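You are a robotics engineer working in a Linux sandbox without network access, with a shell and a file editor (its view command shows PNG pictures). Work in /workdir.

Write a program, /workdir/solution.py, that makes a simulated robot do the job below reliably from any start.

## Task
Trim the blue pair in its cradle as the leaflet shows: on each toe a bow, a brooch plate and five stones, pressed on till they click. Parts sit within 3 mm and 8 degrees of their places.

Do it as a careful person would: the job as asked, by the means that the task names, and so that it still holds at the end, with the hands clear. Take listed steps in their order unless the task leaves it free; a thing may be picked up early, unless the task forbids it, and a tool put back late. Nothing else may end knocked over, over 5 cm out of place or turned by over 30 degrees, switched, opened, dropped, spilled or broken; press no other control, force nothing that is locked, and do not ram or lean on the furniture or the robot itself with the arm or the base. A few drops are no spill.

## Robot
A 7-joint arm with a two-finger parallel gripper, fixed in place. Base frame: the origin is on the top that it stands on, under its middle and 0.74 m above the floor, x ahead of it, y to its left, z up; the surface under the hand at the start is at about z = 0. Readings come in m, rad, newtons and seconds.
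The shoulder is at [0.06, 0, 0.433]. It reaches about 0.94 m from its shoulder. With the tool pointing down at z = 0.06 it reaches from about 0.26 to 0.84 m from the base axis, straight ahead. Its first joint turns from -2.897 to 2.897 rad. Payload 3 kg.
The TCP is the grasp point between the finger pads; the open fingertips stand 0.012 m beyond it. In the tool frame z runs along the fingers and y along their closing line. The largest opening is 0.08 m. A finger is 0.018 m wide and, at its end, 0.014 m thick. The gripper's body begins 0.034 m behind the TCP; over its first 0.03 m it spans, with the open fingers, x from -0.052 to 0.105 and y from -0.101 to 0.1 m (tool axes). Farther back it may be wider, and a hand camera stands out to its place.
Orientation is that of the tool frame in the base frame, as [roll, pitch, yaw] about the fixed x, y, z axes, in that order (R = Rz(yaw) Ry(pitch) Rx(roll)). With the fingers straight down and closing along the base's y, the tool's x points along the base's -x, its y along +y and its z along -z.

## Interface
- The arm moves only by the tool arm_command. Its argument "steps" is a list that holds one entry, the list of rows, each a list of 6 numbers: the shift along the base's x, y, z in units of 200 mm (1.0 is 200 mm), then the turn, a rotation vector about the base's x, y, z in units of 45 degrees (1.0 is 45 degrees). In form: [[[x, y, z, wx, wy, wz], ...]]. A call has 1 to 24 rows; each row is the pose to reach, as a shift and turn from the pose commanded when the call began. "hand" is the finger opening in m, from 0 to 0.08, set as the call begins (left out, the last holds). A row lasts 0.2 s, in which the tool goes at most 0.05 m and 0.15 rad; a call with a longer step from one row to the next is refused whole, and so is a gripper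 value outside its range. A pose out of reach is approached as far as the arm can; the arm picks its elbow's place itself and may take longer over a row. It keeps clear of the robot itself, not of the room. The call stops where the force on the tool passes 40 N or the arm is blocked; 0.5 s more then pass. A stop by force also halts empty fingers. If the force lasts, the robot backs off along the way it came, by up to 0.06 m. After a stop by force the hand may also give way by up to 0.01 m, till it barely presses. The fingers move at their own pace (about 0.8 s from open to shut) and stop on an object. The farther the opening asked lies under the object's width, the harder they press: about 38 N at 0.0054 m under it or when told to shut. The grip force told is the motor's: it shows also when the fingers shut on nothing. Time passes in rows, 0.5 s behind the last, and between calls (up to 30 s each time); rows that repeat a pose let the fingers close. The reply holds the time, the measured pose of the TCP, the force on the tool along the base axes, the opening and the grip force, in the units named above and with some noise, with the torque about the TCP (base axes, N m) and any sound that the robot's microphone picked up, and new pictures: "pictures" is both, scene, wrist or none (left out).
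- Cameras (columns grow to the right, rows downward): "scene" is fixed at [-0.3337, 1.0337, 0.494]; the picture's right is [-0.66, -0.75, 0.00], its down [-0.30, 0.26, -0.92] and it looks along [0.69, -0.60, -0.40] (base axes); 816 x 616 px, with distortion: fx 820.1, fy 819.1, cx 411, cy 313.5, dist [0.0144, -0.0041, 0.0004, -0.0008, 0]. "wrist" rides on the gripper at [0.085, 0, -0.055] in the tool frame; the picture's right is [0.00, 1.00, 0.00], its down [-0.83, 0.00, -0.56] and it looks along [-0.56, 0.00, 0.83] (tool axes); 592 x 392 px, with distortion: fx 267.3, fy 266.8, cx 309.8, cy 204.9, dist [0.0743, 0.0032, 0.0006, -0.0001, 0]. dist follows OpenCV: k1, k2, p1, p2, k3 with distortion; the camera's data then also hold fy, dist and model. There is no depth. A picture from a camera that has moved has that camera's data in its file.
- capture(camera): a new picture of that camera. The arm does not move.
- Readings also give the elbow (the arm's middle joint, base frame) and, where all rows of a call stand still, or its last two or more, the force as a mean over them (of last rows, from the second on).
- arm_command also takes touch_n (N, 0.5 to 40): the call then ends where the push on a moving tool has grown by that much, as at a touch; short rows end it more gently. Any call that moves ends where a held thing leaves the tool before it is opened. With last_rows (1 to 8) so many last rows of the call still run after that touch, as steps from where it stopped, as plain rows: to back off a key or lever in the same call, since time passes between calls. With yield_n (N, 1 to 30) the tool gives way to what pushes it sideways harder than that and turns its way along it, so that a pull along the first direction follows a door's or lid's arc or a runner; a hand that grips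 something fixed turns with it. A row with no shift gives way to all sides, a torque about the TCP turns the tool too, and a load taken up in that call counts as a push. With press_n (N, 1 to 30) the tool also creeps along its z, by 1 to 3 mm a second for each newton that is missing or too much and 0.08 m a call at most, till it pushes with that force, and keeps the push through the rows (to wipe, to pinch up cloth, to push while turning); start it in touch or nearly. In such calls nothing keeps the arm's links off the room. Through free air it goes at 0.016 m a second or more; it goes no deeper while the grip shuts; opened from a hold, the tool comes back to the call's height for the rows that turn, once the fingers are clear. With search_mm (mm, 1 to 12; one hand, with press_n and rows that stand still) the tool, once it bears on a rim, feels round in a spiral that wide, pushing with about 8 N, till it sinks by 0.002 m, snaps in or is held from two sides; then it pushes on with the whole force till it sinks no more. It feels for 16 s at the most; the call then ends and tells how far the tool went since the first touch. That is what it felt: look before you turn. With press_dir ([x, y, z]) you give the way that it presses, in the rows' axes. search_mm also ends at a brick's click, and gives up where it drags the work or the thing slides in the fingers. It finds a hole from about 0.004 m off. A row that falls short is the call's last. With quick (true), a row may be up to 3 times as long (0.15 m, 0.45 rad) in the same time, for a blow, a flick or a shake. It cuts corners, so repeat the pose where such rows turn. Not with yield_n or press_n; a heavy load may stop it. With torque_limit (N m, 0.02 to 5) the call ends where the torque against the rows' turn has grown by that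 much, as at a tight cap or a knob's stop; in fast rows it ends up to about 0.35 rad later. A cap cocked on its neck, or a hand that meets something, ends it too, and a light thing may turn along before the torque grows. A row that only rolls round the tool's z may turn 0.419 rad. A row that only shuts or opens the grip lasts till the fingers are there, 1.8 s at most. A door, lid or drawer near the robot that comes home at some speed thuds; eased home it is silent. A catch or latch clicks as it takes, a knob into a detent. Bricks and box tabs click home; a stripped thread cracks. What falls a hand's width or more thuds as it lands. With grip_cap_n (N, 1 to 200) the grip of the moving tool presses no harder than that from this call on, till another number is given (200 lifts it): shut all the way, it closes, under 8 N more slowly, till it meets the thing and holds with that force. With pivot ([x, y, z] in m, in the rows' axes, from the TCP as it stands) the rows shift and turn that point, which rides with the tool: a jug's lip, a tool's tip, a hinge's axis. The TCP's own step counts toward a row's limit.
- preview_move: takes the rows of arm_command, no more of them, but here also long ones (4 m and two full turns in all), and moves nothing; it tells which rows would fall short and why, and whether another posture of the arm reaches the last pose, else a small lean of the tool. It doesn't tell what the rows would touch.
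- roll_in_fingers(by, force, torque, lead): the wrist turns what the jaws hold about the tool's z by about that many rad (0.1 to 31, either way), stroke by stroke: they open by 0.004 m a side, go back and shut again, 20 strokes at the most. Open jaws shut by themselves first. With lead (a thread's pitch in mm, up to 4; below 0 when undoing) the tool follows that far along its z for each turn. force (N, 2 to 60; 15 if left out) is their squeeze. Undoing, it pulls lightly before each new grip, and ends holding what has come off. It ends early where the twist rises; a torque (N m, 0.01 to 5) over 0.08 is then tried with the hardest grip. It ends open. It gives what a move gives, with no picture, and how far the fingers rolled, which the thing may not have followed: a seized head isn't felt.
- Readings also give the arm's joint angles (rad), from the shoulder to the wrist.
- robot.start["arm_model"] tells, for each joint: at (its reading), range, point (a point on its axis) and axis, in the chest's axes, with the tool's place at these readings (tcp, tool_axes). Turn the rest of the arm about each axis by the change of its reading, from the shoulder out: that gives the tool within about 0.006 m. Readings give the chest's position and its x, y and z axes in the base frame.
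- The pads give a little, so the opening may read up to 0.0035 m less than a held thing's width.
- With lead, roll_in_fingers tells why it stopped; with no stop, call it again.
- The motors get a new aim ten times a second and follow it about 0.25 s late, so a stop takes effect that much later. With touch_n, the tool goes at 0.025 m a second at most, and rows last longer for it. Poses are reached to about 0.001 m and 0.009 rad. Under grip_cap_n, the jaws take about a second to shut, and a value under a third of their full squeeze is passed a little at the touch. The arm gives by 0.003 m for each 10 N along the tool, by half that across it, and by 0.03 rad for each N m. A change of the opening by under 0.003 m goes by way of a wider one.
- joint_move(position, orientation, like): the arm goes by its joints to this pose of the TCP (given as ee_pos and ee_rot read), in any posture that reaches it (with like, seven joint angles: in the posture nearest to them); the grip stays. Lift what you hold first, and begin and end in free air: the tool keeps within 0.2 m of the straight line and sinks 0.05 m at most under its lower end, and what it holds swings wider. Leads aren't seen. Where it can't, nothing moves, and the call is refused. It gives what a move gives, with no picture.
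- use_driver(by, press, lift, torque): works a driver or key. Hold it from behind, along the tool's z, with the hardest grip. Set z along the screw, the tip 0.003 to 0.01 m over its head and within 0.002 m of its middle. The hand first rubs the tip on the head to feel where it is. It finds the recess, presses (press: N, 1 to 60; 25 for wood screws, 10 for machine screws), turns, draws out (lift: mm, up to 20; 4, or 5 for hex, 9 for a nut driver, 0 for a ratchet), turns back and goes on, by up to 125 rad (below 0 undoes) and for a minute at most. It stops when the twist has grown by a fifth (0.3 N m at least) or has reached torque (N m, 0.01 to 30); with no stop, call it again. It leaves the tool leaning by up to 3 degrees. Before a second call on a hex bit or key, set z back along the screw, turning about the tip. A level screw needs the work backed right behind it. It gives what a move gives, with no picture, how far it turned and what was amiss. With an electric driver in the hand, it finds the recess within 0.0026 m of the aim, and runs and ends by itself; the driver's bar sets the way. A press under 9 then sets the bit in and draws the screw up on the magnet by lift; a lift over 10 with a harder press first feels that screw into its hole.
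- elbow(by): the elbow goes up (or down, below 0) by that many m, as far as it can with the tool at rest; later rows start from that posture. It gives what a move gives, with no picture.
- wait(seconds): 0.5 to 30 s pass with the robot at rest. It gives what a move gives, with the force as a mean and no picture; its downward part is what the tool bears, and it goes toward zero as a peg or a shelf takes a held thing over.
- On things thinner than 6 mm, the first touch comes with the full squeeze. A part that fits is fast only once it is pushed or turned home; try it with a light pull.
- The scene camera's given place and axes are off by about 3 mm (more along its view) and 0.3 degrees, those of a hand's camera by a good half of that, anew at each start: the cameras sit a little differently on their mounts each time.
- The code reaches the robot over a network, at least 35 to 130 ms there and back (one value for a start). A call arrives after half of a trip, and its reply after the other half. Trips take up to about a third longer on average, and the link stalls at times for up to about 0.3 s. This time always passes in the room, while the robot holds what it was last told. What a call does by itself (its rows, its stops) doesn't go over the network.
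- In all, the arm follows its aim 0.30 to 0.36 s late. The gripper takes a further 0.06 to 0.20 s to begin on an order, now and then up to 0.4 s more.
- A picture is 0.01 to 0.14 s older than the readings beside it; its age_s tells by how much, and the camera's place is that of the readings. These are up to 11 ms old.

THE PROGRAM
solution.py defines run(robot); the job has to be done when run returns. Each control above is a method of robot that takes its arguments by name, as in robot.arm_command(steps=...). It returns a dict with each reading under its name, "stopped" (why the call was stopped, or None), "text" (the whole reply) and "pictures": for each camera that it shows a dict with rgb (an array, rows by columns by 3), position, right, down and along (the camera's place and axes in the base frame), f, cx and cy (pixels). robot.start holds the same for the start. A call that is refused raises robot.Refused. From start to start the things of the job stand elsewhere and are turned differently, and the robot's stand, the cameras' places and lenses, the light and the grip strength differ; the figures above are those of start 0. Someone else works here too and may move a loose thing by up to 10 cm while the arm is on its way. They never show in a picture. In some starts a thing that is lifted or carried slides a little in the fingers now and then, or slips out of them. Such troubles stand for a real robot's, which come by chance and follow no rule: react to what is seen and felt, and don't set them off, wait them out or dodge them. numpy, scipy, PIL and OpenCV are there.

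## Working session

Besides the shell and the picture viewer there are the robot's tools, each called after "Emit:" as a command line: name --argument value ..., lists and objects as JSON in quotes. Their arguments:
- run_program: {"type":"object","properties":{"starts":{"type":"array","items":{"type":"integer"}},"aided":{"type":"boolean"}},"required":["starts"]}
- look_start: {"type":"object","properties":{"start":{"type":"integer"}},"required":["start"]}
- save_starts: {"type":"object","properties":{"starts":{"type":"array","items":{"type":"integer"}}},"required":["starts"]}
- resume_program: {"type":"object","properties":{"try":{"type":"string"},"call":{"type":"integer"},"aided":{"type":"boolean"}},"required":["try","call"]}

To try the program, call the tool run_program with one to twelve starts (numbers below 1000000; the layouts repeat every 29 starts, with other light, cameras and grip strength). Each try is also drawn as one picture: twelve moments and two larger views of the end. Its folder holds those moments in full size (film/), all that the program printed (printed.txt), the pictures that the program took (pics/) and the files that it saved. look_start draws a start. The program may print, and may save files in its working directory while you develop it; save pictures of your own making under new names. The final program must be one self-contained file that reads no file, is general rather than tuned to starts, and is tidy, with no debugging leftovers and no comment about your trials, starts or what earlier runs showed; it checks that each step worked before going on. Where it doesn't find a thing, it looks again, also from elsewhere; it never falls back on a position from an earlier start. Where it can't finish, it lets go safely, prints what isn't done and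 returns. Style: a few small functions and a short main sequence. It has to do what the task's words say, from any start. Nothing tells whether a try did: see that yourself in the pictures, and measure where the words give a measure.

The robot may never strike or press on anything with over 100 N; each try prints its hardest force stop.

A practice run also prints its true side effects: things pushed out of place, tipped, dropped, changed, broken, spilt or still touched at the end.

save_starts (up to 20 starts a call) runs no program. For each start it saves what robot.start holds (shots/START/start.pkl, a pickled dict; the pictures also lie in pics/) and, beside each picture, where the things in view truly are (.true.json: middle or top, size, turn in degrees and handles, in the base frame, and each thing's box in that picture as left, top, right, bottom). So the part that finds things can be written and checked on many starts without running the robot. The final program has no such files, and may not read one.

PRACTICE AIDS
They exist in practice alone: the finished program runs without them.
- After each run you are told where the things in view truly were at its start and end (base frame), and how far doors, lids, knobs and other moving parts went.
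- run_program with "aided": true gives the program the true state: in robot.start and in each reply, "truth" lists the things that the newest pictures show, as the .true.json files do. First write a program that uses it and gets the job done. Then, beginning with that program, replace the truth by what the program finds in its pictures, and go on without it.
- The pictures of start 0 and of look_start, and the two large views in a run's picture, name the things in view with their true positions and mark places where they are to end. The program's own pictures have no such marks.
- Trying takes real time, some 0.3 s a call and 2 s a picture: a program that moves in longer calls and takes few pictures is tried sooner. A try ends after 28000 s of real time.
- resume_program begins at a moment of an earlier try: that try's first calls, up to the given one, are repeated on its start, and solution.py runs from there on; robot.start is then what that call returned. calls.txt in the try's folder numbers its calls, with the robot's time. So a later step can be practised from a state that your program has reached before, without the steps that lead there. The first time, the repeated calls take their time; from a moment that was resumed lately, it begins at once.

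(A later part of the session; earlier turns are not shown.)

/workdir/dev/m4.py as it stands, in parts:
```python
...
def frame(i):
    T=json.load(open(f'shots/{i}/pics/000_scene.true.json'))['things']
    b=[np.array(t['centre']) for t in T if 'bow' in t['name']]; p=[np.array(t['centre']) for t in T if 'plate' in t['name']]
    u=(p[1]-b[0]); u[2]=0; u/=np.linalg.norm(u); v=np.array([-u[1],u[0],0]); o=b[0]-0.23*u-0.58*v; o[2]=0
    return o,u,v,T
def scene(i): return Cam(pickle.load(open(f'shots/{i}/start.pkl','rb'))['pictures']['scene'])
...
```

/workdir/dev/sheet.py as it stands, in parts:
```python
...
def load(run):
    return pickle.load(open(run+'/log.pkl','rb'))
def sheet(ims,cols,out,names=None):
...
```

View /workdir/v/a.png

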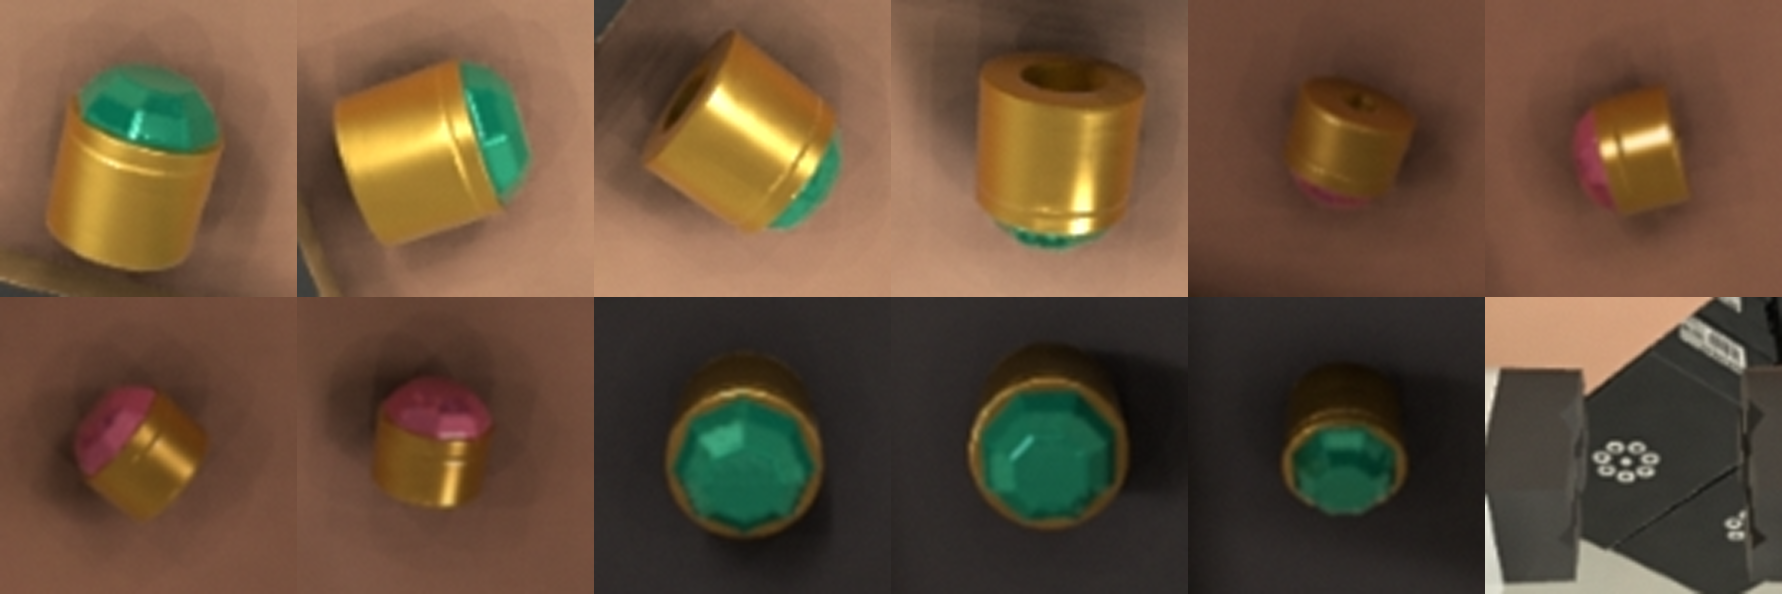

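```bash
cd /workdir; ls; ls runs dev v | head -100
```

```text
dev
pics
runs
shots
solution.py
start0
v
dev:
base.py
cam.py
e1.py
e2.py
e3.py
e4.py
e5.py
e6.py
fit0.py
m004.npy
m1.py
m2.py
m3.py
m4.py
m5.py
m6.py
sheet.py

runs:
003_start7
004_start7
005_start22
005_start36
005_start7
006_start22
007_start22
008_start1
008_start13

v:
a.png
b.png
g0.png
g1.png
g2.png
g3.png
g4.png
```

```bash
cd /workdir; cat dev/base.py; cat dev/cam.py; cat dev/sheet.py; cat dev/fit0.py; cat dev/m1.py; cat dev/m4.py
```

```text
import os, pickle, time, numpy as np, cv2
from scipy.spatial.transform import Rotation as Rot
np.set_printoptions(precision=4, suppress=True, linewidth=200)
DOWN = np.diag([-1.0, 1.0, -1.0])
def rz(a): return Rot.from_euler('z', a).as_matrix()
def tool(yaw, lean=0.0):
    return rz(yaw) @ Rot.from_euler('y', lean).as_matrix() @ DOWN
SKIP = ('t','ee_pos','ee_rot','wrist_force','wrist_torque','grip_width','grip_force','joint angles','elbow','chest position','chest axes',"joints allow a turn about the tool's z of")
class Arm:
    def __init__(s, robot):
        s.robot = robot; s.r = robot.start; s.log = []; s.cp = s.p; s.cR = s.R
    @property
    def p(s): return np.array(s.r['ee_pos'])
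    @property
    def R(s): return Rot.from_euler('xyz', s.r['ee_rot']).as_matrix()
    def cmd(s, rows, name=None, **kw):
        if name: kw.setdefault('pictures', 'wrist')
        s.r = s.robot.arm_command(steps=[[list(map(float, r)) for r in rows]], **kw)
        s.cp = s.cp + np.array(rows[-1][:3]) * 0.2; s.cR = Rot.from_rotvec(np.array(rows[-1][3:]) * np.pi / 4).as_matrix() @ s.cR
        if s.r['stopped'] or 'press_n' in kw or 'out of reach' in s.r['text']: s.cp = s.p; s.cR = s.R
        if name: s.log.append((name, s.r))
        return s.r
    def go(s, p, R=None, step=0.045, hold=0, tag=None, **kw):
        R = s.cR if R is None else R
        for _ in range(4):
            d = np.array(p) - s.cp; w = Rot.from_matrix(R @ s.cR.T).as_rotvec()
            n = max(1, int(np.ceil(max(np.linalg.norm(d) / step, np.linalg.norm(w) / 0.14))))
            m = min(n, 24 - hold)
            rows = [np.r_[d / 0.2, w / (np.pi / 4)] * (i + 1) / n for i in range(m)]
            rows += [rows[-1]] * hold
            s.cmd(rows, **kw)
            if m == n or s.r['stopped']: break
        if tag or s.r['stopped']: s.show(tag, p, R)
        return s.r
    def show(s, tag='', p=None, R=None):
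        r = s.r
        e = '' if p is None else 'err ' + str(((s.p - p) * 1000).round(1)) + str((Rot.from_matrix(s.R @ R.T).as_rotvec() * 1000).round(0))
        print(tag, 't', r['t'], r['ee_pos'], e, 'F', r['wrist_force'], 'g', r['grip_width'], r['grip_force'], (r['stopped'] or '')[:60], [l for l in r['text'].split('\n') if l.split(':')[0] not in SKIP and not l.startswith('stopped')])
    def save(s): pickle.dump(s.log, open('log.pkl', 'wb'))
import numpy as np, cv2
class Cam:
    def __init__(s, pic):
        s.rgb = pic['rgb']; s.pos = np.array(pic['position'], float)
        s.R = np.array([pic['right'], pic['down'], pic['along']], float)
        s.f = np.array([pic['f'], pic.get('fy', pic['f'])]); s.c = np.array([pic['cx'], pic['cy']])
        s.dist = np.array(pic.get('dist', np.zeros(5)), float)
    def project(s, P):
        q = (np.asarray(P, float) - s.pos) @ s.R.T
        z = np.maximum(q[..., 2], 1e-4); x = q[..., 0] / z; y = q[..., 1] / z
        k1, k2, p1, p2, k3 = s.dist; r2 = x * x + y * y
        g = 1 + r2 * (k1 + r2 * (k2 + r2 * k3))
        return np.stack([x * g + 2 * p1 * x * y + p2 * (r2 + 2 * x * x), y * g + p1 * (r2 + 2 * y * y) + 2 * p2 * x * y], -1) * s.f + s.c
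    def ray(s, uv):
        K = np.array([[s.f[0], 0, s.c[0]], [0, s.f[1], s.c[1]], [0, 0, 1]])
        n = cv2.undistortPointsIter(np.array(uv, float).reshape(-1, 1, 2), K, s.dist, None, None, (3, 50, 1e-9)).reshape(-1, 2)
        return (np.c_[n, np.ones(len(n))] @ s.R).reshape(np.shape(uv)[:-1] + (3,))
    def hit(s, uv, z):
        d = s.ray(uv); return s.pos + d * ((z - s.pos[2]) / d[..., 2:3])
    def plane(s, o, u, v, half, res, grid=None):
        a = np.arange(-half[0], half[0] + 1e-9, res); b = np.arange(-half[1], half[1] + 1e-9, res)
        P = np.array(o) + a[None, :, None] * np.array(u) + b[:, None, None] * np.array(v)
        m = s.project(P).astype(np.float32)
        im = cv2.remap(s.rgb, m[..., 0], m[..., 1], cv2.INTER_CUBIC)
        if grid:
            o2 = im.copy()
            for k in range(-60, 61):
                col = (0, 255, 255) if k else (255, 0, 0)
                x = int(round((k * grid + half[0]) / res)); y = int(round((k * grid + half[1]) / res))
                cv2.line(o2, (x, 0), (x, len(b)), col, 1); cv2.line(o2, (0, y), (len(a), y), col, 1)
            im = cv2.addWeighted(im, 0.75, o2, 0.25, 0)
        return im
def triang(cams, uvs):
    A = np.zeros((3, 3)); b = np.zeros(3)
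    for c, uv in zip(cams, uvs):
        d = c.ray(uv); d = d / np.linalg.norm(d); M = np.eye(3) - np.outer(d, d); A += M; b += M @ c.pos
    P = np.linalg.solve(A, b)
    return P, [np.round(c.project(P) - uv, 2) for c, uv in zip(cams, uvs)]
import sys,pickle,cv2,numpy as np
def load(run):
    return pickle.load(open(run+'/log.pkl','rb'))
def sheet(ims,cols,out,names=None):
    h=max(i.shape[0] for i in ims); w=max(i.shape[1] for i in ims)
    rows=(len(ims)+cols-1)//cols
    S=np.zeros((rows*h,cols*w,3),np.uint8)
    for k,i in enumerate(ims):
        i=np.ascontiguousarray(i)
        if names: cv2.putText(i,str(names[k]),(4,16),0,0.55,(255,255,0),1)
        S[k//cols*h:k//cols*h+i.shape[0],k%cols*w:k%cols*w+i.shape[1]]=i
    cv2.imwrite(out,S[...,::-1])
def up(im,f): return cv2.resize(im,None,fx=f,fy=f,interpolation=cv2.INTER_CUBIC)
import sys; sys.path.insert(0,'dev')
from sheet import *; from cam import *
from scipy.spatial.transform import Rotation as Rot
from scipy.optimize import least_squares
from scipy import ndimage as ndi
np.set_printoptions(precision=2,suppress=True,linewidth=200)
def mounted(pic,m):
    c=Cam(pic); c.pos=c.pos+c.R.T@m[3:]; c.R=Rot.from_rotvec(m[:3]).as_matrix()@c.R; return c
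def blob(c,P,z,half,kind,res=0.0002):
    im=c.plane([P[0],P[1],z],[1,0,0],[0,1,0],(half,half),res).astype(float)
    R,G,B=im.transpose(2,0,1)
    ch={'pink':(R+B-2*G)/(R+G+B+20),'green':(G-R)/(R+G+B+20),'yellow':(G-B)/(R+G+B+20),'dark':-(R+G+B),'white':B}[kind]
    ch=cv2.GaussianBlur(ch,(0,0),1)
    t=(np.percentile(ch,97)+np.percentile(ch,30))/2
    lab,n=ndi.label(ndi.binary_fill_holes(ch>t)); k=np.argmax(np.bincount(lab.ravel())[1:])+1
    y,x=np.nonzero(lab==k)
    Q=np.array([P[0]-half+x.mean()*res,P[1]-half+y.mean()*res,z])
    return c.project(Q),Q,(np.ptp(x)*res*1000,np.ptp(y)*res*1000)
L=load('runs/004_start7'); pics=[l[1]['pictures']['wrist'] for l in L]
if __name__=='__main__':
    C=[Cam(p) for p in pics]
    ims=[C[i].plane([0.375,0.22,0.027],[1,0,0],[0,-1,0],(0.125,0.14),0.0004,0.01) for i in (0,1,2)]
    sheet(ims,3,'v/a.png')
    obs=[]
    for key,P,z,half,kind,views in [('stone',[0.244,0.436],0.017,0.012,'pink',(16,17,18)),('bow',[0.23,0.58],0.027,0.045,'white',(13,)),('bow2',[0.298,0.58],0.027,0.02,'white',()),('hole',[0.373,0.58],0.023,0.008,'dark',(10,11,12)),('L',[0.262,0.126],0.027,0.02,'green',(1,2,4,8)),('R',[0.262,0.311],0.027,0.02,'yellow',(1,2,4))]:
        for i in views:
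            uv,Q,s=blob(C[i],P,z,half,kind); print(key,i,Q*1000,np.array(s)); obs.append((key,i,uv,Q))
    keys=['stone','hole','L','R']; obs=[o for o in obs if o[0] in keys]
    P0=np.array([np.mean([o[3] for o in obs if o[0]==k],0) for k in keys])
    def res(x):
        P=P0+x[6:].reshape(-1,3)
        return np.r_[np.concatenate([mounted(pics[i],x[:6]).project(P[keys.index(k)])-uv for k,i,uv,_ in obs]),x[:3]/0.003*0.2,x[3:6]/0.002*0.2,(P[2:,2]-0.027)/0.0001*0.2]
    s=least_squares(res,np.zeros(6+3*len(keys)),x_scale=0.001)
    print(s.x[:6]*1000,(P0+s.x[6:].reshape(-1,3))*1000,s.fun)
    np.save('dev/m004.npy',s.x[:6])
from fit0 import *
m=np.load('dev/m004.npy')
def mk(p):
    c=mounted(p,m); c.pos=c.pos-[0.0003,-0.00105,0]; return c
C=[mk(p) for p in pics]
L3=load('runs/003_start7'); C3=[mk(l[1]['pictures']['wrist']) for l in L3]
if __name__=='__main__':
    ims=[C[5].plane([0.37,0.0,0.06],[1,0,0],[0,0,-1],(0.135,0.065),0.0003,0.01),C[6].plane([0.37,-0.0,0.05],[1,0,0],[0,-1,0],(0.135,0.065),0.0003,0.01)]
    ims+=[C[3].plane([0.37,0.0,z],[1,0,0],[0,-1,0],(0.135,0.065),0.0003,0.01) for z in (0.02,0.06)]
    ims+=[C[4].plane([0.37,-0.115,z],[1,0,0],[0,-1,0],(0.135,0.065),0.0003,0.01) for z in (0.02,0.06)]
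    sheet(ims,2,'v/a.png')
from fit0 import *
import json
def frame(i):
    T=json.load(open(f'shots/{i}/pics/000_scene.true.json'))['things']
    b=[np.array(t['centre']) for t in T if 'bow' in t['name']]; p=[np.array(t['centre']) for t in T if 'plate' in t['name']]
    u=(p[1]-b[0]); u[2]=0; u/=np.linalg.norm(u); v=np.array([-u[1],u[0],0]); o=b[0]-0.23*u-0.58*v; o[2]=0
    return o,u,v,T
def scene(i): return Cam(pickle.load(open(f'shots/{i}/start.pkl','rb'))['pictures']['scene'])
if __name__=='__main__':
    ims=[]
    for i in (25,14,20,1):
        o,u,v,T=frame(i)
        ims.append(scene(i).plane(o+0.3*u+0.25*v+[0,0,0.009],v,u,(0.55,0.3),0.0012,0.05))
    sheet(ims,2,'v/a.png')
    P=[]
    for i in range(29):
        o,u,v,T=frame(i); print(i,'robot at',(np.array([-o@u,-o@v])).round(3),end='; ')
        P+=[[(np.array(t['centre'])-o)@u,(np.array(t['centre'])-o)@v,i] for t in T if 'stone' in t['name']]
    P=np.array(P); print(); print(P[np.argsort(-P[:,0])[:12]].round(3).tolist(), P[np.argsort(P[:,1])[:12]].round(3).tolist(), P[np.argsort(P[:,0])[:8]].round(3).tolist(), P[:,1].max())
```

View /workdir/start0/pics/000_scene.png

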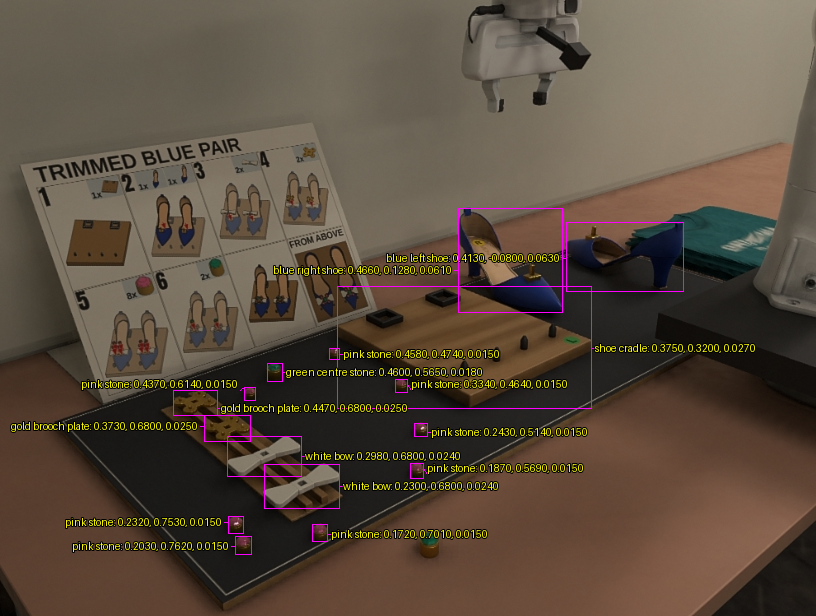

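View /workdir/start0/pics/000_wrist.png

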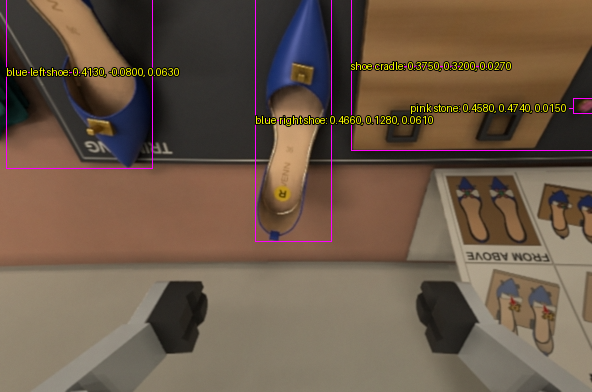

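```bash
cd /workdir; cat > dev/s1.py <<'E'
from m4 import *
for g in range(3):
    ims=[]
    for i in range(g*10,min(29,g*10+10)):
        ims.append(cv2.resize(scene(i).rgb,None,fx=0.6,fy=0.6,interpolation=cv2.INTER_AREA))
    sheet(ims,4,f'v/g{g}.png',list(range(g*10,g*10+10)))
for i in range(29):
    o,u,v,T=frame(i); s=pickle.load(open(f'shots/{i}/start.pkl','rb'))
    cr=[t for t in T if 'cradle' in t['name']][0]
    sh=[t for t in T if 'blue' in t['name']]
    f=lambda t:[round(float((np.array(t['centre'])-o)@u),3),round(float((np.array(t['centre'])-o)@v),3)]
    a=np.degrees(np.arctan2(u[1],u[0]))
    print(i,round(a),'rob',np.array([-o@u,-o@v]).round(2),'cr',f(cr),round(cr.get('yaw_deg',cr.get('turn',0))-a),[(t['name'][5],f(t),round(t.get('yaw_deg',t.get('turn',0))-a)) for t in sh],np.round(s['ee_pos'],2))
print(T[0])
E
python3 dev/s1.py
```

```text
0 0 rob [ 0.  -0.1] cr [0.375, 0.22] 0 [('l', [0.413, -0.18], 0), ('r', [0.466, 0.028], 0)] [0.45 0.15 0.31]
1 0 rob [0. 0.] cr [0.341, 0.278] 0 [('l', [0.362, -0.172], 0), ('r', [0.524, 0.03], 0)] [0.16 0.45 0.32]
2 -45 rob [-0.  -0.1] cr [0.387, 0.238] 45 [('l', [0.368, -0.115], 45), ('r', [0.368, -0.001], 45)] [0.44 0.34 0.34]
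3 0 rob [0.  0.2] cr [0.395, 0.199] 0 [('l', [0.424, -0.147], 0), ('r', [0.369, -0.0], 0)] [0.26 0.38 0.32]
4 -90 rob [0. 0.] cr [0.372, 0.202] 90 [('l', [0.368, -0.115], 90), ('r', [0.368, 0.0], 90)] [0.51 0.04 0.28]
5 0 rob [ 0.   -0.05] cr [0.375, 0.22] 0 [('l', [0.368, -0.115], 0), ('r', [0.368, -0.0], 0)] [0.51 0.09 0.28]
6 -45 rob [-0.  0.] cr [0.375, 0.22] 45 [('l', [0.368, -0.115], 45), ('r', [0.368, -0.001], 45)] [0.27 0.3  0.33]
7 0 rob [0. 0.] cr [0.375, 0.22] 0 [('l', [0.369, -0.115], 0), ('r', [0.368, 0.0], 0)] [0.36 0.32 0.31]
8 0 rob [0. 0.] cr [0.413, 0.186] 0 [('l', [0.449, -0.15], 0), ('r', [0.365, -0.037], 0)] [0.54 0.1  0.32]
9 0 rob [ 0.   -0.05] cr [0.375, 0.22] 0 [('l', [0.332, -0.093], 0), ('r', [0.368, -0.0], 0)] [0.09 0.54 0.26]
10 0 rob [0. 0.] cr [0.375, 0.22] 0 [('l', [0.43, -0.136], 0), ('r', [0.368, 0.0], 0)] [0.01 0.5  0.36]
11 0 rob [0. 0.] cr [0.375, 0.22] 0 [('l', [0.35, -0.172], 0), ('r', [0.368, 0.0], 0)] [0.21 0.37 0.28]
12 0 rob [0. 0.] cr [0.342, 0.226] 0 [('l', [0.392, -0.163], 0), ('r', [0.391, -0.023], 0)] [0.48 0.29 0.35]
13 0 rob [0. 0.] cr [0.375, 0.22] 0 [('l', [0.378, -0.165], 0), ('r', [0.368, 0.0], 0)] [0.49 0.27 0.26]
14 -45 rob [ 0.   -0.05] cr [0.375, 0.22] 45 [('l', [0.479, -0.134], 45), ('r', [0.369, 0.0], 45)] [0.41 0.34 0.27]
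15 -45 rob [-0.  0.] cr [0.36, 0.226] 45 [('l', [0.368, -0.115], 45), ('r', [0.368, -0.001], 45)] [ 0.5  -0.25  0.26]
16 0 rob [ 0.   -0.05] cr [0.375, 0.22] 0 [('l', [0.372, -0.13], 0), ('r', [0.368, -0.0], 0)] [-0.06  0.41  0.32]
17 0 rob [ 0.  -0.1] cr [0.375, 0.22] 0 [('l', [0.413, -0.107], 0), ('r', [0.368, -0.0], 0)] [0.37 0.32 0.31]
18 -45 rob [-0.  -0.1] cr [0.374, 0.219] 45 [('l', [0.332, -0.148], 45), ('r', [0.35, 0.009], 45)] [ 0.48 -0.01  0.3 ]
19 0 rob [ 0.   -0.05] cr [0.375, 0.22] 0 [('l', [0.368, -0.115], 0), ('r', [0.408, -0.008], 0)] [0.49 0.16 0.28]
20 -45 rob [-0.  -0.1] cr [0.374, 0.219] 45 [('l', [0.409, -0.102], 45), ('r', [0.368, -0.001], 45)] [0.37 0.32 0.27]
21 0 rob [ 0.  -0.1] cr [0.375, 0.22] 0 [('l', [0.368, -0.115], 0), ('r', [0.368, -0.0], 0)] [0.44 0.09 0.36]
22 0 rob [0. 0.] cr [0.375, 0.22] 0 [('l', [0.369, -0.115], 0), ('r', [0.368, 0.0], 0)] [0.44 0.14 0.35]
23 -45 rob [-0.  -0.1] cr [0.364, 0.185] 45 [('l', [0.364, -0.15], 45), ('r', [0.368, -0.001], 45)] [ 0.41 -0.08  0.35]
24 0 rob [0. 0.] cr [0.375, 0.22] 0 [('l', [0.369, -0.115], 0), ('r', [0.386, 0.032], 0)] [-0.01  0.38  0.35]
25 0 rob [0. 0.] cr [0.375, 0.22] 0 [('l', [0.321, -0.161], 0), ('r', [0.42, -0.009], 0)] [0.25 0.37 0.32]
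26 -45 rob [-0.  -0.1] cr [0.374, 0.219] 45 [('l', [0.387, -0.162], 45), ('r', [0.429, -0.016], 45)] [0.3  0.34 0.31]
27 -45 rob [ 0.   -0.05] cr [0.34, 0.166] 45 [('l', [0.46, -0.131], 45), ('r', [0.369, 0.0], 45)] [ 0.46 -0.17  0.34]
28 -45 rob [ 0.  -0.2] cr [0.375, 0.22] 45 [('l', [0.442, -0.148], 45), ('r', [0.323, 0.036], 45)] [ 0.41 -0.25  0.31]
{'name': 'shoe cradle', 'centre': [0.562, 0.032, 0.027], 'size': [0.23, 0.26, 0.036], 'yaw': -135.0, 'tilt': 0, 'foot_top_z': [0.009, 0.045], 'box': [292, 338, 562, 438]}
```

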